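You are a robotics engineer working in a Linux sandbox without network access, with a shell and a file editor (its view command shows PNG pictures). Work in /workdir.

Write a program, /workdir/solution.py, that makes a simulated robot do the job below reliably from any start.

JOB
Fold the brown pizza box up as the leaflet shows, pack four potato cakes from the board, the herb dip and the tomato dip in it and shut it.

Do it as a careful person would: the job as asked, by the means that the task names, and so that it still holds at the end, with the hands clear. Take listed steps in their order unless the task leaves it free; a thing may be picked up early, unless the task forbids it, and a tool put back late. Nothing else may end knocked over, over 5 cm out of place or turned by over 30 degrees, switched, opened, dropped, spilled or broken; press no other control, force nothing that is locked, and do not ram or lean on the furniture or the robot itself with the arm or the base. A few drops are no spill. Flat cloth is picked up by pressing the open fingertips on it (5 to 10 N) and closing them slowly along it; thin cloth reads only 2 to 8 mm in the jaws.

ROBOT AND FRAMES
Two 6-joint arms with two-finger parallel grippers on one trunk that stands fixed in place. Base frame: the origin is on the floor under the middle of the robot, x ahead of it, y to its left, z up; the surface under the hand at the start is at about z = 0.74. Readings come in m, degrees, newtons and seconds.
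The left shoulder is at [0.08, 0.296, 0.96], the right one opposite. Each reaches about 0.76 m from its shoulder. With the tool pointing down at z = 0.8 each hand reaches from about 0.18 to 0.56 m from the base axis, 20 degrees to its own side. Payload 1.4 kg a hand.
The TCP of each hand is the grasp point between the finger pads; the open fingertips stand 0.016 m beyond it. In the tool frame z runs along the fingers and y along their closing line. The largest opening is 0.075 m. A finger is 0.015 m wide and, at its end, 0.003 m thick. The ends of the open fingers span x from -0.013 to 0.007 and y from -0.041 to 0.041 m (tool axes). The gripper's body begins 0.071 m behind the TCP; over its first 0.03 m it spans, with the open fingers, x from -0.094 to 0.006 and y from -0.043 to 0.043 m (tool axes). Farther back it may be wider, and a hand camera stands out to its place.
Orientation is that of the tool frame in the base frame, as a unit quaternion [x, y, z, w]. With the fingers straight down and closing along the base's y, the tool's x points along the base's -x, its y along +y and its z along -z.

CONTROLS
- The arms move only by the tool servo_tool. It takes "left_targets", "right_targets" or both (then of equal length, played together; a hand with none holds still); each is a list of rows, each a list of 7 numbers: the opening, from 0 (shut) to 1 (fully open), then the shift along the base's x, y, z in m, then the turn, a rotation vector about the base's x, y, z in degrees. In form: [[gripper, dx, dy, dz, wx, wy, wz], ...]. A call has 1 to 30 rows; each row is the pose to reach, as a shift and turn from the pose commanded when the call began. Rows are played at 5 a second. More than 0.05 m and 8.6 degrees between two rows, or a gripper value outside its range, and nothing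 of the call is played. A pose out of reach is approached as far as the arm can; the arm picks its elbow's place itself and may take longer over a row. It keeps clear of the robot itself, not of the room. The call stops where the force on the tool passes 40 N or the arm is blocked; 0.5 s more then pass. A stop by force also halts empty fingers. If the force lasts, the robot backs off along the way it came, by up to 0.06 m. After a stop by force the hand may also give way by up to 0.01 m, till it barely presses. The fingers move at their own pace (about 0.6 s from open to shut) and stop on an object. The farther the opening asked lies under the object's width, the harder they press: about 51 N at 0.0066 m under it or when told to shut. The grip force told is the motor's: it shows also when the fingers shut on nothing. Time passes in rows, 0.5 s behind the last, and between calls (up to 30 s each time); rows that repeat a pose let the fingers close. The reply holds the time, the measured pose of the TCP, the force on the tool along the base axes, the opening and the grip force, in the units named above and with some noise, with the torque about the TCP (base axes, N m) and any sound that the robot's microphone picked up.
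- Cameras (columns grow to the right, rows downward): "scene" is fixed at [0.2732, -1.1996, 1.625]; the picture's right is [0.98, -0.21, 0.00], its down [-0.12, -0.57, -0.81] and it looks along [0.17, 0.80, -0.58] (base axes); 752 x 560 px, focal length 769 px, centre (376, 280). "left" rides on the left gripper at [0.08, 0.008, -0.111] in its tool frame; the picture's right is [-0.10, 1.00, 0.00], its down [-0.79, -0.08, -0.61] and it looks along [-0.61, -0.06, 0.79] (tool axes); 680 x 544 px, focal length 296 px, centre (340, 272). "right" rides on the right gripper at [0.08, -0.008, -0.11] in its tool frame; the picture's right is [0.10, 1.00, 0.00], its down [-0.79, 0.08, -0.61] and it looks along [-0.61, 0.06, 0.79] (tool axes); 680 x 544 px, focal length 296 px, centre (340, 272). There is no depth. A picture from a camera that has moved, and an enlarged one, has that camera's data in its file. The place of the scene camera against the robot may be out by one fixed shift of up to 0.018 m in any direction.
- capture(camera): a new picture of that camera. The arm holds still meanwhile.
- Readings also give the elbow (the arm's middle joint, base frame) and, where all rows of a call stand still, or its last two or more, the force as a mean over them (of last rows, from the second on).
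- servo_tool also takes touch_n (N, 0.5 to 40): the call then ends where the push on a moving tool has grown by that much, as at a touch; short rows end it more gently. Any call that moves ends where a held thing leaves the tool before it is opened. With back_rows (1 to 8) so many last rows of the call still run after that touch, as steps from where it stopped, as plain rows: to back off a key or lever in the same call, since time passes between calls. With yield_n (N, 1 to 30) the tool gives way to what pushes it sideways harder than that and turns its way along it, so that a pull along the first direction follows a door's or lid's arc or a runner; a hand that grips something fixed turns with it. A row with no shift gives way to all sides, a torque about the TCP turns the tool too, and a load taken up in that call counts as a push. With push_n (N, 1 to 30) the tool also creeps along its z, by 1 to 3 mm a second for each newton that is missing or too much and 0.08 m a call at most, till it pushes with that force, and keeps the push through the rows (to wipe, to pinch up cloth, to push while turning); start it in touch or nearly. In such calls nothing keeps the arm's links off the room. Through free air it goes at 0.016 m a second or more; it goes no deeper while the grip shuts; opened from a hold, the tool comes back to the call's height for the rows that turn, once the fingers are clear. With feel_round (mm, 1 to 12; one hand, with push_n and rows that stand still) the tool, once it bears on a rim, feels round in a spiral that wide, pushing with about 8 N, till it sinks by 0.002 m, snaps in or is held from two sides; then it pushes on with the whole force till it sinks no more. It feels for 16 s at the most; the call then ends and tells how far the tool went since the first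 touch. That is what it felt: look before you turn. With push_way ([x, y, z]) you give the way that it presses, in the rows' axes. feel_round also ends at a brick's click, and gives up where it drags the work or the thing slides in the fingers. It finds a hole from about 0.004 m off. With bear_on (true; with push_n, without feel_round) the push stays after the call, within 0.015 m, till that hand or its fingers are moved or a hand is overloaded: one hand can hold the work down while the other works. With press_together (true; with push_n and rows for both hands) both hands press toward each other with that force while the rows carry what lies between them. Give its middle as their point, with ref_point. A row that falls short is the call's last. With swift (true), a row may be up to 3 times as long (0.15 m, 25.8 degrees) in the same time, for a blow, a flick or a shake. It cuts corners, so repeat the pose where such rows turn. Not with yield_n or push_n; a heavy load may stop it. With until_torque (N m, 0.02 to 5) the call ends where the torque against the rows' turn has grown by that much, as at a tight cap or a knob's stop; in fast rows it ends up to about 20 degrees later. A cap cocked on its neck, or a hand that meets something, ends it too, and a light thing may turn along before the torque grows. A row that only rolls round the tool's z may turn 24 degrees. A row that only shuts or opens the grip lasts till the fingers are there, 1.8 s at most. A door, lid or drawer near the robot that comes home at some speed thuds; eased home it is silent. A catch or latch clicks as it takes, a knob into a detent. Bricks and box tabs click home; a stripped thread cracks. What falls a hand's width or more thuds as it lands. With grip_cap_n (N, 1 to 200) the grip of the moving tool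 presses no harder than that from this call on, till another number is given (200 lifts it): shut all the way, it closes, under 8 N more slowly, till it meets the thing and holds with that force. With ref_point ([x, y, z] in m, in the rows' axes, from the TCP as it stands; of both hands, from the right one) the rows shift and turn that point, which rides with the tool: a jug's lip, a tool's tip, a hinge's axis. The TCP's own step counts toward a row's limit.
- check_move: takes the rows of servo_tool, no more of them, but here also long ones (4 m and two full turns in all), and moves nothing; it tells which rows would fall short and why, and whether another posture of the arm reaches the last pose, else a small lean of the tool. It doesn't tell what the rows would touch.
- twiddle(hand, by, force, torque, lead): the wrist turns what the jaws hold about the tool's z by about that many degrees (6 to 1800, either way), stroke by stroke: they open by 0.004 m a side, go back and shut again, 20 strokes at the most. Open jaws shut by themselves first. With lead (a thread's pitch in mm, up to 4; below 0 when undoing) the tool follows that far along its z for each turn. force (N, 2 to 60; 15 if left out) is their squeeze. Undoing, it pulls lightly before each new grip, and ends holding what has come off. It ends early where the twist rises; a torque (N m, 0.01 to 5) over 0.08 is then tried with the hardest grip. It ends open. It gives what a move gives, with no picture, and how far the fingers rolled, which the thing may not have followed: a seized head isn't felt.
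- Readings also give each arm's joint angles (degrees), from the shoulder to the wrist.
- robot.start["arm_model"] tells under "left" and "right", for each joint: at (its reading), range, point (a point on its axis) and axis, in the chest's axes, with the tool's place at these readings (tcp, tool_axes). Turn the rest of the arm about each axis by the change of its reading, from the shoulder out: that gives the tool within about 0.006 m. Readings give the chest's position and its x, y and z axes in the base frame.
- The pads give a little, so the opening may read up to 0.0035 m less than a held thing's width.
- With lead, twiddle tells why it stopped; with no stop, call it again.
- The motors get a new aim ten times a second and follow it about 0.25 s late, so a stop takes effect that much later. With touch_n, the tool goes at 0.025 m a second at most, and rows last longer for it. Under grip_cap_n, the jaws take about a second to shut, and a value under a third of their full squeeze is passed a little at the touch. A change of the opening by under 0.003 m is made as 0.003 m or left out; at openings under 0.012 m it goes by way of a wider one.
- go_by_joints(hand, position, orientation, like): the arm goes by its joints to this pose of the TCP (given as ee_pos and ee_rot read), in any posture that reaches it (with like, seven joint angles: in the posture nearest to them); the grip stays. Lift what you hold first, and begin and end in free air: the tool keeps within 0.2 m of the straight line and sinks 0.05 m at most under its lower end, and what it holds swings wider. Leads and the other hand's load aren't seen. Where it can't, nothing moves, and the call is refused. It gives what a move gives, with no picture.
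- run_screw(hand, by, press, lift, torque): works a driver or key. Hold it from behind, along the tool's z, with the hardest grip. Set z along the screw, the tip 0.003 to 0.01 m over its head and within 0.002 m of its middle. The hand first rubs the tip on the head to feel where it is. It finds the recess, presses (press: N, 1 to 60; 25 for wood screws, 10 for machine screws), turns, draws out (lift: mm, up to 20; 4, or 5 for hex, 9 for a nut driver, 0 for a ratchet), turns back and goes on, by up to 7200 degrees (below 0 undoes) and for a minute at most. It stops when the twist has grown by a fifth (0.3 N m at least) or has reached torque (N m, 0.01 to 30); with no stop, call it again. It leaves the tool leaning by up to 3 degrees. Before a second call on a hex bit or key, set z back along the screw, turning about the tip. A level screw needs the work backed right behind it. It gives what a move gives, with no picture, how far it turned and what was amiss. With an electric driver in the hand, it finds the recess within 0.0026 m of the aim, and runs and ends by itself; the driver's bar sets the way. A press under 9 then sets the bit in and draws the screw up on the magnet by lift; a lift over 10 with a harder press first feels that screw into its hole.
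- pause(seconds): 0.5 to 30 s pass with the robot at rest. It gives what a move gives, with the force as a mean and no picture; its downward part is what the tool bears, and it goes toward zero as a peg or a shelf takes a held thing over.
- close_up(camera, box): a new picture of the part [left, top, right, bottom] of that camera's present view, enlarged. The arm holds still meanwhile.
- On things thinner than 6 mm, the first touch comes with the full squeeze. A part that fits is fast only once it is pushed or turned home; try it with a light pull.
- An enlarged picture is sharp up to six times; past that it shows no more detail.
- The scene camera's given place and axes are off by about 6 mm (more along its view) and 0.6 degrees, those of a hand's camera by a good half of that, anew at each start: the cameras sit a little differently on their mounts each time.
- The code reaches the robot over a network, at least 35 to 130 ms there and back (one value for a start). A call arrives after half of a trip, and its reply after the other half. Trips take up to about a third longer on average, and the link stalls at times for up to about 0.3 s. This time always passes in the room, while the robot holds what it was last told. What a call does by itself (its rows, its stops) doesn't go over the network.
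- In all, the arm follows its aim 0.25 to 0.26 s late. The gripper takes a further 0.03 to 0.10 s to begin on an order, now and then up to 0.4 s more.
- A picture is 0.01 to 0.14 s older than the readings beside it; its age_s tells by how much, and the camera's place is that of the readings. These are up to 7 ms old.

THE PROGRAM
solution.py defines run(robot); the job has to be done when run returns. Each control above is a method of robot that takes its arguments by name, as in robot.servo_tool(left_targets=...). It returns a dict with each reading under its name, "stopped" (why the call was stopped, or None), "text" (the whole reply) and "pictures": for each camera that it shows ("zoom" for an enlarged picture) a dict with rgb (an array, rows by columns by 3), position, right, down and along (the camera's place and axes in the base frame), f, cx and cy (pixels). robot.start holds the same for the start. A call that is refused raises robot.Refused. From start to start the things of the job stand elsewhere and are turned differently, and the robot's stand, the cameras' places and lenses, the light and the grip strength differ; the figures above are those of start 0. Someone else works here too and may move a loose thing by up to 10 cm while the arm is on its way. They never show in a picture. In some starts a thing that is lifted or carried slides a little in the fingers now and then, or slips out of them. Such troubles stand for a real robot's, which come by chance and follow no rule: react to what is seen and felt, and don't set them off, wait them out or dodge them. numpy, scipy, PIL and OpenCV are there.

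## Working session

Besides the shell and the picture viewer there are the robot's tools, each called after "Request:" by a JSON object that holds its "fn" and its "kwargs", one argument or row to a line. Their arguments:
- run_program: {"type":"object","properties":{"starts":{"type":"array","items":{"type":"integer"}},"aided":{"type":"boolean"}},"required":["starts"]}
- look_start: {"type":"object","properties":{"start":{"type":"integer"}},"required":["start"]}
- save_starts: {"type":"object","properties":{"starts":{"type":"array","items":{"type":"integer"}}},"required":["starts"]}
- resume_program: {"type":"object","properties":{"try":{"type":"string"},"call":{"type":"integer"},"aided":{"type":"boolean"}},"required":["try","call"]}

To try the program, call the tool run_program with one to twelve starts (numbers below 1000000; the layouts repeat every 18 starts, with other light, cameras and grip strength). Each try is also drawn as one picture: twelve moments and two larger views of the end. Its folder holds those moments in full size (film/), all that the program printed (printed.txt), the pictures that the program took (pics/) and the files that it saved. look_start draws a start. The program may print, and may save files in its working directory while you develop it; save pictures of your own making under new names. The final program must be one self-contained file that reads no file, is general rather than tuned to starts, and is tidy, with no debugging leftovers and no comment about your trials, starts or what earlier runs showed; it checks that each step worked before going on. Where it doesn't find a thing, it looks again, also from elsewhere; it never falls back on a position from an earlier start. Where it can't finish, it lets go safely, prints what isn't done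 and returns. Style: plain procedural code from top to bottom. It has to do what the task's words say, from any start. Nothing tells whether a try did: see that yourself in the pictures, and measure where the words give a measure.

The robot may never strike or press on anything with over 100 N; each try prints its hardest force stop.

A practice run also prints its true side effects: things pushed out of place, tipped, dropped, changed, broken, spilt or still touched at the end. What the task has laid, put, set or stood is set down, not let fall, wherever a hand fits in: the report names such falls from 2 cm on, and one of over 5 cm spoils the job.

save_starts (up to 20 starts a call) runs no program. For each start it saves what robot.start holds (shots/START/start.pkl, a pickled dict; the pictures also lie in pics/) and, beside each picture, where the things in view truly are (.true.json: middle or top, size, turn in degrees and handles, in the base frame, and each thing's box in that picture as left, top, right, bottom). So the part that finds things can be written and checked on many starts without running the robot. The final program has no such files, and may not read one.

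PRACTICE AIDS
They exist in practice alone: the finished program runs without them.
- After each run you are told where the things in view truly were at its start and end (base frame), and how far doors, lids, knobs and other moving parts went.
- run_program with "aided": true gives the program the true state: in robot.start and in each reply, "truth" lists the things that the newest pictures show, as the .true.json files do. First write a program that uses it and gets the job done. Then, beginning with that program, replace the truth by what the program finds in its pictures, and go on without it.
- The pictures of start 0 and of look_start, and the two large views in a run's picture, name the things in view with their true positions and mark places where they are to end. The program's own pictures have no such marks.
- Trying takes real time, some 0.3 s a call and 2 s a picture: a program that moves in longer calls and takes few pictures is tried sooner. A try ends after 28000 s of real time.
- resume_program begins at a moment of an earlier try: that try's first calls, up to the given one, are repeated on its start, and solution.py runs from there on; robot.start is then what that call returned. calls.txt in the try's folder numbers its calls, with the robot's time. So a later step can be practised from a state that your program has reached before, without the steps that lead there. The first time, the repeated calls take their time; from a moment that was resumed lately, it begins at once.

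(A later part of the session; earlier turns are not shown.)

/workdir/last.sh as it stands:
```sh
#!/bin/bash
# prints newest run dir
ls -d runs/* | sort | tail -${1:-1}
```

```bash
cd /workdir; ls; cat mk.sh pr.sh; cat core.py
```

```text
cal0.pkl
cal3.pkl
core.py
dev.py
e1.py
e2.py
e3.py
e4.py
e5.py
e6.py
fold.py
front.py
last.sh
lib.py
mk.sh
off.py
offc.py
old
pics
pr.sh
runs
sheet.py
shots
solution.py
start0
t1.py
tools.py
v
vis.py
#!/bin/bash
cat core.py dev.py "$@" > solution.py
cat >> solution.py <<'Z'
_run=run
def run(robot):
    try: _run(robot)
    except Failed as e: print('FAILED',e)
Z
#!/bin/bash
# pr.sh [from] [to]
grep -v '^ *File\|^    [a-z~^]' $(./last.sh)/printed.txt | cut -c1-170 | sed -n "${1:-1},${2:-200}p"
import re
import numpy as np
import cv2
from types import SimpleNamespace as Bag
from scipy.spatial.transform import Rotation as Rot

HANDS = ('left', 'right')
UP = np.array([0, 0, 1.])
USED = [0, 1, 3, 4, 5, 6]
FRICTION = np.array([.35, 1.2, .9, .75, .75, .75])
STIFFNESS = np.radians([80, 80, 80, 10, 10, 10])
W = Bag()


class Failed(Exception):
    pass


def unit(v):
    v = np.asarray(v, float)
    return v / np.linalg.norm(v)


def rot(axis, deg):
    x, y, z = unit(axis)
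    K = np.array([[0, -z, y], [z, 0, -x], [-y, x, 0]])
    return np.eye(3) + np.sin(np.radians(deg)) * K + (1 - np.cos(np.radians(deg))) * K @ K


def rotvec(R):
    return Rot.from_matrix(R).as_rotvec()


def lean(towards, deg):
    return unit(towards) * np.sin(np.radians(deg)) - UP * np.cos(np.radians(deg))


def tool(z, y):
    z = unit(z)
    y = unit(y - z * (y @ z))
    return np.column_stack([np.cross(y, z), y, z])


def tip(opening=0, finger=0, back=0):
    return np.array([0, finger * opening * .0375, .016 - back])


def forward(h, q):
    a = W.arm[h]
    R, t, axes, points = np.eye(3), np.zeros(3), [], []
    for axis, point, angle in zip(a.axes, a.points, q - a.zero):
        axes.append(R @ axis)
        points.append(R @ point + t)
        Q = rot(axis, angle)
        t, R = t + R @ (point - Q @ point), R @ Q
    return R @ a.tcp + t, R @ a.tool, np.array(axes), np.array(points)


def inverse(h, p, R, q, steps=40, slack=0):
    limits = W.arm[h].limits + [-slack, slack]
    for _ in range(steps):
        p0, R0, axes, points = forward(h, q)
        e = np.r_[p - p0, .2 * rotvec(R @ R0.T)]
        if np.abs(e).max() < 2e-5:
            break
        J = np.vstack([np.cross(axes, p0 - points).T, .2 * axes.T])
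        dq = np.degrees(np.linalg.solve(J.T @ J + 1e-5 * np.eye(6), J.T @ e))
        q = np.clip(q + dq * min(1, 25 / np.abs(dq).max()), limits[:, 0], limits[:, 1])
    return q, np.linalg.norm(e)


def read_pose(h):
    return np.array(W.reply[h + '_ee_pos']), Rot.from_quat(W.reply[h + '_ee_rot']).as_matrix()


def read_joints(h):
    return inverse(h, *read_pose(h), np.array(W.reply[h + '_joint angles'])[USED], slack=10)[0]


def true_pose(h):
    return forward(h, read_joints(h) + W.arm[h].offset)[:2]


def width(h):
    return W.reply[h + '_gripper_width']


def force(h):
    return np.array(W.reply[h + '_wrist_force'])


def adopt(h, sent=None):
    a = W.arm[h]
    a.q, a.slip, a.trim, a.push = read_joints(h), np.zeros(6), np.zeros(6), np.zeros(3)
    a.sent = sent or read_pose(h)
    a.p, a.R = true_pose(h)


def set_up(robot):
    W.robot, W.reply, W.arm = robot, robot.start, {}
    for h in HANDS:
        m = robot.start['arm_model'][h]
        chest = np.array([0, 0, .96])
        W.arm[h] = Bag(zero=np.array(m['at'])[USED], points=np.array(m['point'])[USED] + chest,
                       axes=np.array([unit(m['axis'][j]) for j in USED]), limits=np.array(m['range'])[USED],
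                       tcp=np.array(m['tcp']) + chest, tool=Rot.from_matrix(np.array(m['tool_axes']).T).as_matrix(),
                       offset=np.zeros(6), g=min(1, width(h) / .075))
        adopt(h)


def way(at=None, R=None, g=None, push=None, lever=0, ref=None, n=1, step=.025, turn=5):
    return Bag(at=at, R=R, g=g, push=push, lever=lever, ref=tip() if ref is None else ref, n=n, step=step, turn=turn)


def between(p0, R0, p1, R1, n):
    w = rotvec(R1 @ R0.T)
    return [(p0 + (p1 - p0) * k / n, Rot.from_rotvec(w * k / n).as_matrix() @ R0) for k in range(1, n + 1)]


def row_count(p0, R0, p1, R1, step, turn):
    return int(np.ceil(max(np.linalg.norm(p1 - p0) / step, np.degrees(np.linalg.norm(rotvec(R1 @ R0.T))) / turn, 1e-9)))


def plan(h, ways):
    a = W.arm[h]
    p, R, g, push, q, rows = a.p, a.R, a.g, a.push, a.q + a.offset, []
    for w in ways:
        start = p + R @ w.ref
        goal, R1 = start if w.at is None else np.asarray(w.at, float), R if w.R is None else w.R
        push1 = push if w.push is None else np.asarray(w.push, float)
        g = g if w.g is None else w.g
        n = max(w.n, row_count(start, R, goal, R1, w.step, w.turn))
        for k, (point, Rk) in enumerate(between(start, R, goal, R1, n), 1):
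            p = point - Rk @ w.ref
            q, miss = inverse(h, p, Rk, q)
            rows.append(Bag(p=p, R=Rk, q=q - a.offset, g=g, push=push + (push1 - push) * k / n, point=point + w.lever, miss=miss))
        R, push = R1, push1
    return rows


def command(h, row):
    a = W.arm[h]
    a.slip = np.clip(a.slip + (row.q - a.q) / (.08 + .08 * np.linalg.norm(row.push)), -1, 1)
    a.q, a.p, a.R, a.g, a.push = row.q, row.p, row.R, row.g, row.push
    p, R, axes, points = forward(h, row.q)
    load = np.cross(row.point - points, row.push)
    weight = np.cross(p + R @ [-.04, 0, -.09] - points, -UP)
    sag = np.array([0, 0, 0, -5.7, -6.9, 0]) * (axes * weight).sum(1) - [0, .1, .1, 0, 0, 0]
    a.cmd = np.clip(row.q + a.trim + a.slip * FRICTION + sag + (axes * load).sum(1) / STIFFNESS, a.limits[:, 0] + .2, a.limits[:, 1] - .2)
    return forward(h, a.cmd)[:2]


def play(plans, holding=False, **options):
    """Send the planned rows; False where the robot stopped early."""
    last, rows, origin = {h: W.arm[h].sent for h in plans}, {h: [] for h in plans}, []
    for k in range(max(map(len, plans.values()))):
        goals = {h: command(h, v[min(k, len(v) - 1)]) for h, v in plans.items()}
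        parts = max(row_count(*last[h], *goals[h], .048, 8.3) for h in plans)
        for h in plans:
            rows[h] += [(*pose, W.arm[h].g) for pose in between(*last[h], *goals[h], parts)]
        origin += [k] * parts
        last = goals
    for i in range(0, len(origin), 30):
        targets = {h + '_targets': [[float(g), *map(float, p - W.arm[h].sent[0]), *map(float, np.degrees(rotvec(R @ W.arm[h].sent[1].T)))]
                                    for p, R, g in v[i:i + 30]] for h, v in rows.items()}
        verdict = W.robot.check_move(**targets)['text']
        if 'short' in verdict:
            for h in plans:
                adopt(h, W.arm[h].sent)
            raise Failed('a move is out of reach: ' + verdict)
        W.reply = W.robot.servo_tool(**targets, **options)
        for h, v in rows.items():
            W.arm[h].sent = v[i:i + 30][-1][:2]
        trace()
        if W.reply['stopped'] or 'out of reach' in W.reply['text']:
            for h in plans:
                adopt(h)
            row = re.search(r'stopped in row (\d+).*left the tool', W.reply['text'])
            if row and not holding:
                k = origin[min(i + int(row[1]), len(origin) - 1)]
                return play({h: v[min(k, len(v) - 1):] for h, v in plans.items()}, **options)
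            return False
    return True


def go(left=None, right=None, **options):
    plans = {h: plan(h, w if isinstance(w, list) else [w]) for h, w in zip(HANDS, (left, right)) if w is not None}
    for h, v in plans.items():
        worst = max(v, key=lambda r: r.miss)
        if worst.miss > .002:
            print('IK short', h, round(worst.miss, 4), worst.q.round(0))
    return play(plans, **options)


def move(h, *ways, **options):
    return go(**{h: list(ways)}, **options)


def trim(h, gain=1):
    """Lean the command against whatever keeps the arm off its planned pose; a gain of 0 takes that back."""
    a = W.arm[h]
    a.trim = a.trim + gain * (a.q - read_joints(h)) if gain else np.zeros(6)


def solve(h, point, R, ref=None):
    """Joint angles that put the tool's point ref at point, and how far they miss."""
    p = point - R @ (tip() if ref is None else ref)
    a = W.arm[h]
    bearing = np.degrees(np.arctan2(p[1] - a.points[0, 1], p[0] - a.points[0, 0]))
    seed = np.array([bearing, 50, 70, 40, 90, 0.])
    R0 = forward(h, seed)[1]
    x = R0.T @ R[:, 0]
    seed[5] = np.clip(np.degrees(np.arctan2(x[1], x[0])), -110, 110)
    return inverse(h, p, R, seed, 80)


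def easier(h, point, R):
    """R or R rolled by half a turn, whichever leaves the wrist more room."""
    options = [R, R @ np.diag([-1., -1, 1])]
    cost = [miss * 1e4 + abs(q[5]) for q, miss in (solve(h, point, o) for o in options)]
    return options[int(np.argmin(cost))]


def room(h, point, R, ref=None):
    """Degrees left to the nearest joint limit at this pose; negative where it is out of reach."""
    q, miss = solve(h, point, R, ref)
    limits = W.arm[h].limits
    return -miss * 500 if miss > .0005 else min((q - limits[:, 0]).min(), (limits[:, 1] - q).min())


def travel_rows(h, point, R, g=None, ref=None):
    a = W.arm[h]
    goal, miss = solve(h, point, R, ref)
    if miss > .002:
        raise Failed(f'the {h} hand cannot reach {np.round(point, 3)}')
    start = a.q + a.offset
    n = int(np.abs(goal - start).max() / 6) + 1
    rows = []
    for k in range(1, n + 1):
        q = start + (goal - start) * k / n
        p, Rk = forward(h, q)[:2]
        rows.append(Bag(p=p, R=Rk, q=q - a.offset, g=a.g if g is None else g, push=np.zeros(3), point=p, miss=0))
    return rows + rows[-1:]


def travel(h, point, R, g=None, ref=None):
    return play({h: travel_rows(h, point, R, g, ref)})
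```

```bash
cd /workdir; cat dev.py fold.py front.py e4.py e5.py e6.py
```

```text
np.set_printoptions(precision=3,suppress=True,linewidth=200)
TR={}
def trace():
    r=W.reply;note(r)
    extra=[l for l in r['text'].split('\n') if not any(k in l.split(':')[0] for k in('clock','_ee_','_force','mean force','_torque','_width','_joint angles','_elbow','joints allow','chest','stops so far'))]
    if extra: print('EXTRA',[e[:220] for e in extra])
def note(r):
    for t in r.get('truth') or []: TR[t['name'].replace('brown pizza box ','')]=t
def angles():
    note(W.reply);b=TR['brown pizza box']
    return f"@{sq(round(x*1000) for x in b['centre'])} {b['yaw']%360:.0f} t{b['tilt']:.0f} "+' '.join(f"{''.join(w[0] for w in t['name'].split()[3:])}={t['now']:.0f}" for t in sorted(W.reply.get('truth',[]),key=lambda t:t['name']) if abs(t.get('now',0))>1.6)
def tbox():
    note(W.reply);b=TR['brown pizza box'];return np.array([*b['centre'][:2],0.74]),rot(UP,b['yaw'])
def sproj(p,P):
    d=np.asarray(P)-p['position'];z=d@p['along']
    return np.stack([p['cx']+p['f']*(d@p['right'])/z,p['cy']+p['f']*(d@p['down'])/z],-1)
def zoom(P,size):
    if not hasattr(W,'scene0'): W.scene0=W.robot.start['pictures']['scene'] if 'scene' in W.robot.start.get('pictures',{}) else W.robot.capture(camera='scene')['pictures']['scene']
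    p=W.scene0
    u,v=sproj(p,P);w=size/2*p['f']/((np.asarray(P)-p['position'])@p['along']);hh=w*560/752
    u=np.clip(u,w,752-w);v=np.clip(v,hh,560-hh)
    r=W.robot.close_up(camera='scene',box=[int(u-w),int(v-hh),int(u+w),int(v+hh)])
    note(r);return r
def snap(h): r=W.robot.capture(camera=h);note(r);return r
CAL={3:([-.29,-.27,1.12,-1.48,.53,.62],[-.2,.02,.15,-1.31,-.73,-.38]),0:([-.42,.21,.03,1.19,1.13,1.71],[.84,-.31,.59,-1.23,.13,-3.47])}
def usecal(s):
    for h,o in zip(HANDS,CAL[s]): W.arm[h].offset=np.array(o);W.arm[h].p,W.arm[h].R=forward(h,W.arm[h].q+o)[:2]
def sq(a): return ','.join(map(str,a))
def rp(t,h):
    g=width(h)/.075;p,R=true_pose(h);c,B=tbox();f=lambda v:sq((B.T@(p+R@v-c)*1000).round(0).astype(int))
    print(f"{W.reply['clock']:.0f} {t} {h[0]}",f(tip(g,-1)),f(tip(g,1)),'z',sq((B.T@R[:,2]*100).round(0).astype(int)),f"w{width(h)*1000:.0f} g{W.reply[h+'_finger_force']:.0f}",'F',sq((B.T@force(h)).round(0).astype(int)),angles())

def begin(robot,s=3):
    resumed=robot.start['clock']>1
    set_up(robot);usecal(s);note(robot.start)
    if resumed:
        for h in HANDS:
            p,R=W.arm[h].sent;p=p+UP*.025
            W.reply=robot.go_by_joints(hand=h,position=list(map(float,p)),orientation=list(map(float,Rot.from_matrix(R).as_quat())),like=list(robot.start[h+'_joint angles']))
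            adopt(h,(p,R));print('sync',h,(read_pose(h)[0]-p)*1000,np.degrees(rotvec(read_pose(h)[1]@R.T)),W.reply['text'][:0])
        zoom(np.array([.4,-.2,.74]),.5)
def now(n): return TR.get(n,{}).get('now',0)


def hand_turn(out, roll, slant, tilt):
    """The hand astride a crease: closing across it, slanted along it, tilted about it with the fingers pointing out."""
    return rot(np.cross(out, UP), tilt) @ tool(-UP, roll * out) @ rot([0, 1, 0], -slant)


def reach_over(h, point, R, opening, ref, height=.085):
    a = W.arm[h]
    if np.linalg.norm(a.p - point) > .1 or a.R[:, 1] @ R[:, 1] < .8:
        if a.p[2] < point[2] + height:
            move(h, way(np.r_[a.p[:2], point[2] + height]))
        travel(h, point + UP * height, R, opening / .075, ref)


def lift_stroke(h, crease, out, L, angle, tilt, roll, slant):
    flat = angle < 8
    slope = np.cos(np.radians(angle))
    reach, wanted, press = L * slope, .0025 if flat else -.003, 20 if flat else 16

    def pose(tilt, w, along, shift=0, **k):
        t = np.radians(angle + max(tilt, 0)) * (along > 0)
        point = crease + out * (along * np.cos(t) + shift) + UP * (.003 + along * np.sin(t))
        return way(point, hand_turn(out, roll, slant, tilt), ref=tip(w / .075, -roll), **k)

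    radial = unit((crease - W.arm[h].points[0]) * [1, 1, 0])
    opening, shift = min(.075, reach + .016), .005 * radial @ out
    for attempt in range(3):
        start = pose(-2.5, opening, wanted, shift)
        reach_over(h, start.at, start.R, opening, start.ref)
        move(h, way(start.at + UP * .01, start.R, opening / .075, ref=start.ref), way(n=2), pose(-2.5, opening, wanted, shift, n=2),
             pose(-2.5, opening, wanted, shift, push=-press * UP, n=4), pose(-2.5, reach - wanted, wanted, shift, g=0, push=-press * UP - 2 * out, n=2), way(n=4), grip_cap_n=14);rp('close', h)
        w = width(h)
        along = reach - w if flat else 0
        if not flat or -.0005 < along < .0055:
            break
        move(h, pose(-2.5, opening, wanted, shift, g=opening / .075, push=-8 * UP, n=3), way(push=0 * UP, n=2), way(start.at + UP * .012, ref=start.ref))
        shift += np.clip(wanted - along, -.008, .008)
    else:
        raise Failed('no hold on the edge')
    shift += wanted - along if flat else 0
    ways = [pose(b, w, along, shift, push=-np.interp(b + angle / 2, (24, 50), (press, 11)) * UP - np.interp(b + angle, (15, 35), (2, 0)) * out) for b in np.arange(0, tilt + 1, 3)]
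    move(h, *ways, way(n=1));rp('rot', h)
    move(h, pose(tilt, .075, along, shift, g=1, push=-4 * UP, n=4), way(crease + UP * .012, push=0 * UP, ref=tip(1, -roll), n=2), way(crease + UP * .02, start.R, ref=tip(1, -roll)));rp('free', h)


def bend(h, c, B, hinge, out, L, angle, goal, roll, slant, first, mid, end):
    r = L - .019

    def pose(c, B, angle, tilt, w=.003, finger=-1, lift=0, **k):
        o, t = B @ out, np.radians(angle)
        point = c + B @ hinge + lift * UP + (r * np.cos(t) + finger * .0015 * np.sin(t)) * o + (r * np.sin(t) - finger * .0015 * np.cos(t)) * UP
        return way(point, hand_turn(o, roll, slant, tilt), ref=tip(w / .075, finger * roll), **k)

    gap = lambda angle: (L - r) * np.cos(np.radians(angle - first)) + .003
    start, opening = pose(c, B, angle, first, gap(angle)), gap(angle) + .028
    reach_over(h, start.at, start.R, opening, start.ref, .06)
    move(h, way(start.at + UP * .03, start.R, opening / .075, ref=start.ref), start, way(n=2), way(g=gap(angle) / .075, n=3), grip_cap_n=48);rp('fork', h)
    move(h, *[pose(c, B, a, first, gap(a), g=gap(a) / .075, push=-2 * UP) for a in np.linspace(angle, 90 + first, 6)[1:-1]], pose(c, B, 90 + first, first, g=0), way(n=3));rp('pinch', h)
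    move(h, pose(*mid, 90, 0, step=.015), *[pose(*mid, a, a - 90) for a in np.linspace(90, 140, 11)[1:]], way(n=1));rp('bent', h)
    o = mid[1] @ out
    move(h, pose(*mid, 137, 50, finger=1, push=-11 * UP - 2.5 * o, n=4));rp('load', h)
    move(h, pose(*mid, 138, 42, .012, 1, g=.012 / .075, n=3), pose(*mid, 145, 12, .03, 1, g=.03 / .075, push=-12 * UP - 2 * o), way(n=1));rp('hand', h)
    for a in (150, 155, 160, goal, goal):
        trim(h, .7)
        move(h, pose(*mid, a, 12, .03, 1, n=2), way(n=1));rp(f'to{a}', h)
    trim(h, 0)
    move(h, pose(*mid, 140, 12, .03, 1, push=-3 * UP, n=4), pose(*mid, 90, 0, .03, 1, push=0 * UP, n=6), pose(*mid, 80, 0, .03, 1, lift=.06));rp('free', h)


def fold_ear(h, c, B, side, end, wall, goal, press):
    hinge = c + B @ [side * .0965, end * .0985, .029]
    leaning = B[:, 0] * side * .038 * np.cos(np.radians(wall))

    def pose(turn, roll, shift=0, **k):
        Q = rot(UP * side * end, turn)
        return way(hinge + Q @ B @ [0, end * .04, 0] + shift, Q @ tool(-UP, roll * B[:, 0]), turn=8, **k)

    roll = max((1, -1), key=lambda r: min(room(h, pose(a, r).at, pose(a, r).R) for a in (0, goal / 2, goal)))
    start = pose(0, roll, leaning)
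    print('room', [round(room(h, pose(a, roll).at, pose(a, roll).R)) for a in (0, goal / 2, goal)])
    reach_over(h, start.at, start.R, .035, start.ref, .05)
    move(h, way(start.at + UP * .04, start.R, .45), start, way(n=2), way(g=.1, n=2), pose(0, roll, g=0, n=3), way(n=2), grip_cap_n=35);rp('pinch', h)
    lever = lambda a: c + B @ [side * .0965, 0, 0] - pose(a, roll).at
    move(h, *[pose(a, roll, push=-press * UP, lever=lever(a)) for a in [*np.linspace(0, goal, 23), goal, goal]]);rp('bent', h)
    move(h, *[pose(a, roll, push=0 * UP) for a in np.linspace(goal, 90, 11)[1:]], way(g=.3, n=3), way(pose(90, roll).at + UP * .05));rp('free', h)


def carry(h, c, B, grip, across, c2, B2):
    R = easier(h, c + B @ grip, tool(-UP, B @ across))
    reach_over(h, c + B @ grip, R, .05, tip(), .06)
    move(h, way(c + B @ grip + UP * .04, R, .6), way(c + B @ grip), way(n=1), way(g=0, n=6), grip_cap_n=35)
    move(h, way(c + B @ grip + UP * .004), way(c2 + B2 @ grip + UP * .004, B2 @ B.T @ R, step=.015, turn=4), way(c2 + B2 @ grip, n=2))
    move(h, way(g=.5, n=3), way(c2 + B2 @ grip + UP * .05));rp('carry', h)


def P(x,y,yaw): return np.array([x,y,.74]),rot(UP,yaw)


def drag(h, spot, shift):
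    R = easier(h, spot, tool(-UP, np.cross(UP, unit(shift))))
    travel(h, spot + UP * .08, R, .6)
    move(h, way(spot + UP * .012), way(n=1), way(spot + UP * .003, n=2), way(push=-9 * UP, n=3))
    move(h, way(spot + UP * .003 + shift, push=-9 * UP + 3.5 * unit(shift), step=.012), way(n=2))
    move(h, way(push=0 * UP, n=3), way(spot + shift + UP * .08));rp('drag', h)


def hold_down(h, c, B, spot, press):
    R = easier(h, c + B @ spot, hand_turn(-B[:, 1], 1, 0, 22))
    reach_over(h, c + B @ spot, R, .002, tip(), .09)
    move(h, way(c + B @ spot + UP * .015, R, 0), way(n=1), way(c + B @ spot + UP * .003, n=2), way(push=-press * UP, n=4))


def roll_front(h, c, B, x=.01, slant=22):
    out, hinge = -B[:, 1], c + B @ [x, -.1015, .0015]
    roll = max((1, -1), key=lambda r: hand_turn(out, r, 0, 0)[:, 0] @ B[:, 0])

    def pose(o, z, tilt, w, inward=0, down=0, **k):
        return way(hinge + out * o + UP * z, hand_turn(out, roll, slant, -tilt), w / .075, -inward * out - down * UP, ref=tip(w / .075, -roll), step=.012, **k)

    def seg(name, *ways, **k):
        move(h, *ways, way(n=1), **k);rp(name, h)
        e = B.T @ (true_pose(h)[0] - W.arm[h].p) * 1000;print('   err', e.round(0))

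    start = pose(.125, .006, 50, 0)
    reach_over(h, start.at, start.R, 0, start.ref, .06)
    seg('start', start, way(n=1))
    seg('under', pose(.095, .006, 50, 0, 1, 0), pose(.075, .025, 50, 0, 2, -1))
    seg('half', pose(.05, .042, 50, 0, 3, -2), pose(.025, .05, 45, 0, 4, -1))
    seg('up', pose(.003, .06, 40, 0, 4, 0), pose(-.008, .075, 35, .03, 4, 1))
    seg('over', pose(-.018, .075, 35, .05, 3, 2), pose(-.03, .065, 35, .05, 2, 3), pose(-.037, .052, 33, .047, 1, 4))
    trim(h, .8)
    seg('down', pose(-.037, .038, 18, .041, 0, 5), pose(-.033, .026, 3, .036, 0, 6), grip_cap_n=40)
    trim(h, .8)
    seg('in', pose(-.024, .018, 0, .026, 0, 6), pose(-.009, .014, 0, .011, 0, 5))
    seg('shut', way(g=0, n=5))
    trim(h, 0)
    seg('open', way(g=.4, push=0 * UP, n=4), way(hinge + UP * .09))
def side(h,sg,name,y,tilt,goal,roll,slant,first,mid,end):
    def geo():
        c,B=tbox();return c+B@[sg*.0965,y,0],sg*B[:,0],.0511,TR[name]['now']
    zoom(geo()[0],.3)
    for k in range(7):
        if geo()[3]>=43: break
        lift_stroke(h,*geo(),tilt,roll,0)
    else: raise Failed('lift')
    bend(h,*tbox(),np.array([sg*.0965,y,.0015]),np.array([sg,0,0]),.0511,geo()[3],goal,roll,slant,first,mid,end)
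def P(x,y,yaw): return np.array([x,y,.74]),rot(UP,yaw)
def run(robot):
    set_up(robot);usecal(3);note(robot.start);h='right'
    c,B=tbox();drag(h,c+B@[0,.08,0],np.array([.40,-.23,.74])-c)
    side(h,1,'right side',-.03,42,148,1,15,-5,P(.37,-.22,165),P(.395,-.23,180))
    side(h,-1,'left side',.04,57,156,-1,0,0,P(.41,-.23,180),P(.40,-.20,180))
    for sg,name in((-1,'left side'),(1,'right side')):
        for end in(-1,1):
            zoom(tbox()[0],.35)
            fold_ear(h,*tbox(),sg,end,TR[name]['now'],155)
    zoom(tbox()[0],.4)
def run(robot):
    begin(robot);h='right'
    zoom(tbox()[0],.35)
    bend(h,*tbox(),np.array([-.0965,.04,.0015]),np.array([-1,0,0]),.0511,now('left side'),165,-1,0,0,P(.39,-.23,180),None)
    zoom(tbox()[0],.35)
    bend(h,*tbox(),np.array([.0965,-.03,.0015]),np.array([1,0,0]),.0511,now('right side'),165,1,15,0,P(.395,-.22,165),None)
    zoom(tbox()[0],.4)
def run(robot):
    begin(robot);h='right'
    for k in range(3):
        c,B=tbox();zoom(c+B@[0,-.14,.02],.26)
        a=now('inner wall')+now('wall top');print([t['name'][10:] for t in W.reply['truth']])
        if a>13: break
        lift_stroke(h,c+B@[0,-.1594,0],-B[:,1],.0502,a,30,max((1,-1),key=lambda r:room(h,c+B@[0,-.1594,0],hand_turn(-B[:,1],r,0,0))),0)
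    move(h,way(W.arm[h].p+UP*.07))
    hold_down(h,*tbox(),np.array([0,0,0]),15);rp('hold',h)
    roll_front('left',*tbox())
    zoom(tbox()[0],.4)
```

```bash
cd /workdir; cat vis.py; cat tools.py; cat off.py offc.py sheet.py; ls runs | tail -15
```

```text
import numpy as np, cv2
from scipy.spatial.transform import Rotation as Rot
from scipy.ndimage import map_coordinates
from lib import rodr,unit,rot
def mirror(half): return half+[(-x,y) for x,y in half[::-1]]
def flip(o): return [(-x,y) for x,y in o[::-1]]
SIDE=[(.0965,-.0985),(.1476,-.0985),(.1476,.0995),(.0965,.0995)]
EARF=[(.100,-.1585),(.136,-.1585),(.146,-.139),(.146,-.098),(.100,-.098)]
EARB=[(x,-y) for x,y in EARF[::-1]]
WING=[(.092,.161),(.1003,.1627),(.108,.168),(.120,.182),(.135,.208),(.135,.324),(.092,.341)]
PANELS={
 'base':(None,(0,0),(0,0),mirror([(.0965,-.1015),(.0965,.1015)])),
 'rs':('base',(.0965,0),(1,0),SIDE),'ls':('base',(-.0965,0),(-1,0),flip(SIDE)),
 'rfe':('rs',(0,-.0982),(0,-1),EARF),'lfe':('ls',(0,-.0982),(0,-1),flip(EARF)),
 'rbe':('rs',(0,.0982),(0,1),EARB),'lbe':('ls',(0,.0982),(0,1),flip(EARB)),
 'fw':('base',(0,-.1015),(0,-1),mirror([(.098,-.1525),(.098,-.1015)])),
 'wt':('fw',(0,-.1525),(0,-1),mirror([(.0945,-.1594),(.0945,-.1525)])),
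 'iw':('wt',(0,-.1594),(0,-1),mirror([(.0915,-.2096),(.0945,-.1594)])),
 'bw':('base',(0,.1015),(0,1),mirror([(.0965,.1015),(.0965,.155)])),
 'lid':('bw',(0,.155),(0,1),mirror([(.092,.155),(.092,.347)])),
 'rw':('lid',(.092,0),(1,0),WING),'lw':('lid',(-.092,0),(-1,0),flip(WING)),
 'flap':('lid',(0,.347),(0,1),mirror([(.087,.347),(.075,.390)])),
}
NAMES=list(PANELS);HALF=.0015
def frames(ang):
    F={'base':(np.eye(3),np.array([0,0,HALF]))}
    for n,(par,piv,out,_) in PANELS.items():
        if par:
            Q=rodr(np.array([out[1],-out[0],0.]),np.radians(ang.get(n,0)));p=np.array([*piv,0.]);R,t=F[par]
            F[n]=(R@Q,t+R@(p-Q@p))
    return F
def samples(step=.005):
    out=[]
    for i,(n,(_,_,_,o)) in enumerate(PANELS.items()):
        o=np.array(o)
        for a,b in zip(o,np.roll(o,-1,0)):
            L=np.linalg.norm(b-a);t=(b-a)/L;k=int((L-.004)/step)+1
            if L<.008: continue
            for s in (np.arange(k)-(k-1)/2)*step+L/2:
                if n=='iw' and abs(t[0])>.9 and a[1]<-.2 and .032<abs((a+t*s)[0])<.074: continue
                out.append([i,*(a+t*s),0,*t,0,t[1],-t[0],0])
    out=np.array(out);return out[:,0].astype(int),out[:,1:4],out[:,4:7],out[:,7:10]
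SI,SP,ST,SN=samples()
def camof(p): return np.column_stack([p['right'],p['down'],p['along']]),np.array(p['position'])
def pix(p,Pc): return np.stack([p['cx']+p['f']*Pc[...,0]/Pc[...,2],p['cy']+p['f']*Pc[...,1]/Pc[...,2]],-1)
def incam(F,Rcb,tcb):
    R=np.array([Rcb@F[n][0] for n in NAMES]);t=np.array([Rcb@F[n][1]+tcb for n in NAMES]);return R,t
def silhouette(p,R,t):
    m=np.zeros(p['rgb'].shape[:2],np.uint8)
    for i,n in enumerate(NAMES):
        V=np.array([(x,y,z) for x,y in PANELS[n][3] for z in(-HALF,HALF)])@R[i].T+t[i]
        V[:,2]=np.maximum(V[:,2],.02)
        cv2.fillConvexPoly(m,cv2.convexHull(np.round((pix(p,V)-.5)*16).astype(np.int32)),1,shift=4)
    return m
def balance(p,sil):
    a=p['rgb'][sil>0].astype(float);a=a[(a.sum(1)>300)&(a.max(1)<250)]
    if len(a)<200: return np.ones(3)
    t=(a[:,0]-a[:,2])/a.sum(1);m=np.median(a[abs(t-np.percentile(t,80))<.02],0)
    g=np.array([200,168,128])/m;return g/g.mean()
def prep(p,sil):
    if 'warm' not in p:
        a=cv2.GaussianBlur(p['rgb'].astype(np.float32),(0,0),.8)*balance(p,sil).astype(np.float32)
        p['warm']=a[...,0]-a[...,2];p['lum']=a.sum(-1)/3;p['tint']=p['warm']/(3*p['lum']+30)
    return p
def at(img,uv): return map_coordinates(img,[uv[...,1]-.5,uv[...,0]-.5],order=1,mode='nearest')
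def edges(p,R,t,reach,hide=None):
    sil=silhouette(p,R,t);prep(p,sil);H,W=p['lum'].shape
    C=np.einsum('nij,nj->ni',R[SI],SP)+t[SI];Z=R[SI][:,:,2];T=np.einsum('nij,nj->ni',R[SI],ST);N=np.einsum('nij,nj->ni',R[SI],SN)
    face=-np.sign((Z*C).sum(1))*HALF
    C=C+Z*face[:,None];ok=C[:,2]>.04;C[~ok,2]=1
    uv=pix(p,C);d=pix(p,C+T*1e-4)-uv;d/=np.linalg.norm(d,axis=1,keepdims=True)
    n=np.stack([d[:,1],-d[:,0]],1);n*=np.sign(((pix(p,C+N*1e-4)-uv)*n).sum(1))[:,None]
    mm=p['f']/C[:,2]*1e-3
    for k in(2+2.5*mm,3+5*mm): ok&=at(sil,uv+n*k[:,None])==0
    ok&=(uv>6).all(1)&(uv[:,0]<W-6)&(uv[:,1]<H-6)
    if hide is not None: ok&=at(hide,uv)==0
    i=np.nonzero(ok)[0];s=np.arange(-reach-4,reach+4.1,.5)
    Q=uv[i,None]+n[i,None]*s[None,:,None]
    w=at(p['warm'],Q);ti=at(p['tint'],Q);lu=at(p['lum'],Q)
    g=w[:,6:-10]-w[:,10:-6]
    good=(ti[:,:-16]>.09)&(ti[:,16:]<.09)&(ti[:,:-16]-ti[:,16:]>.04)&(lu[:,16:]>.42*lu[:,:-16])
    sc=np.where(good,g,0)/(1+(s[8:-8]/reach)**2)
    sc[:,[0,-1]]=0
    k=sc.argmax(1);r=np.arange(len(i));k=np.clip(k,1,g.shape[1]-2)
    a,b,c=g[r,k-1],g[r,k],g[r,k+1]
    off=s[8:-8][k]+.5*np.clip(.5*(a-c)/np.minimum(a-2*b+c,-1e-6),-1,1)
    keep=sc[r,k]>6
    j=i[keep]
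    return dict(i=j,P=SP[j]+np.outer(face[j],[0,0,1]),n=n[j],uv=uv[j]+n[j]*off[keep,None],tried=len(i))
def resid(p,R,t,e):
    k=SI[e['i']];return ((pix(p,np.einsum('nij,nj->ni',R[k],e['P'])+t[k])-e['uv'])*e['n']).sum(1)
def draw(p,R,t,e=None,sc=1):
    im=cv2.resize(p['rgb'],None,fx=sc,fy=sc,interpolation=cv2.INTER_CUBIC)
    for i,n in enumerate(NAMES):
        V=np.array([(x,y,HALF) for x,y in PANELS[n][3]])@R[i].T+t[i]
        if V[:,2].min()>.02: cv2.polylines(im,[np.round((pix(p,V)*sc-.5)*16).astype(np.int32)],True,(0,0,255),1,cv2.LINE_AA,4)
    if e is not None:
        for u in e['uv']: cv2.circle(im,tuple(np.round((u*sc-.5)*16).astype(int)),16,(255,0,0),-1,cv2.LINE_AA,4)
    return im
import json,pickle,numpy as np,cv2
from PIL import Image
def loadpic(path):
    p=json.load(open(path.replace('.png','.json')))
    p={k:(np.array(v) if isinstance(v,list) else v) for k,v in p.items()}
    p['rgb']=np.array(Image.open(path).convert('RGB'))
    return p
def proj(p,P):
    d=np.asarray(P)-p['position']
    z=d@p['along']
    return np.stack([p['cx']+p['f']*(d@p['right'])/z,p['cy']+p['f']*(d@p['down'])/z],-1)
def truth(s):
    T={}
    for c in ['scene','left','right']:
        for t in json.load(open(f'shots/{s}/pics/000_{c}.true.json'))['things']:
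            T.setdefault(t['name'],t)
    return T
def boxframe(b):
    a=np.radians(b['yaw'])
    R=np.array([[np.cos(a),-np.sin(a),0],[np.sin(a),np.cos(a),0],[0,0,1]])
    return np.array(b['centre']),R
def rectify(p,c,R,xr,yr,res,z):
    xs=np.arange(xr[0],xr[1],res);ys=np.arange(yr[0],yr[1],res)
    X,Y=np.meshgrid(xs,ys,indexing='ij')
    P=np.stack([X,Y,0*X],-1)@R.T+c;P[...,2]=z
    uv=proj(p,P).astype(np.float32)
    return cv2.remap(p['rgb'],uv[...,0],uv[...,1],cv2.INTER_CUBIC)
import pickle,lib
from lib import *
class Fake: pass
def load(s):
    r=Fake();r.start=pickle.load(open(f'shots/{s}/start.pkl','rb'));S.clear();init(r);return r
import pickle,numpy as np
exec(open('core.py').read())
np.set_printoptions(precision=3,suppress=True,linewidth=200)
def load(s):
    st=pickle.load(open(f'shots/{s}/start.pkl','rb'))
    set_up(Bag(start=st)); return st
import sys,glob
from PIL import Image,ImageDraw
# usage: sheet.py out cols scale files...
out,cols,sc=sys.argv[1],int(sys.argv[2]),float(sys.argv[3]);fs=sys.argv[4:]
ims=[Image.open(f).convert('RGB') for f in fs]
w=int(max(i.width for i in ims)*sc);h=int(max(i.height for i in ims)*sc)
W=Image.new('RGB',(w*cols,h*((len(ims)+cols-1)//cols)))
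for k,(i,f) in enumerate(zip(ims,fs)):
    i=i.resize((int(i.width*sc),int(i.height*sc)),Image.LANCZOS);ImageDraw.Draw(i).text((3,3),f.split('/')[-1][:-4],fill=(255,255,0))
    W.paste(i,((k%cols)*w,(k//cols)*h))
W.save(out)
022_start3
023_start3
024_start3
025_start3
026_start3
027_start3
028_start3
029_start3
030_start3
031_start3
032_start3
033_start3
034_start3
035_start3
036_start3
```

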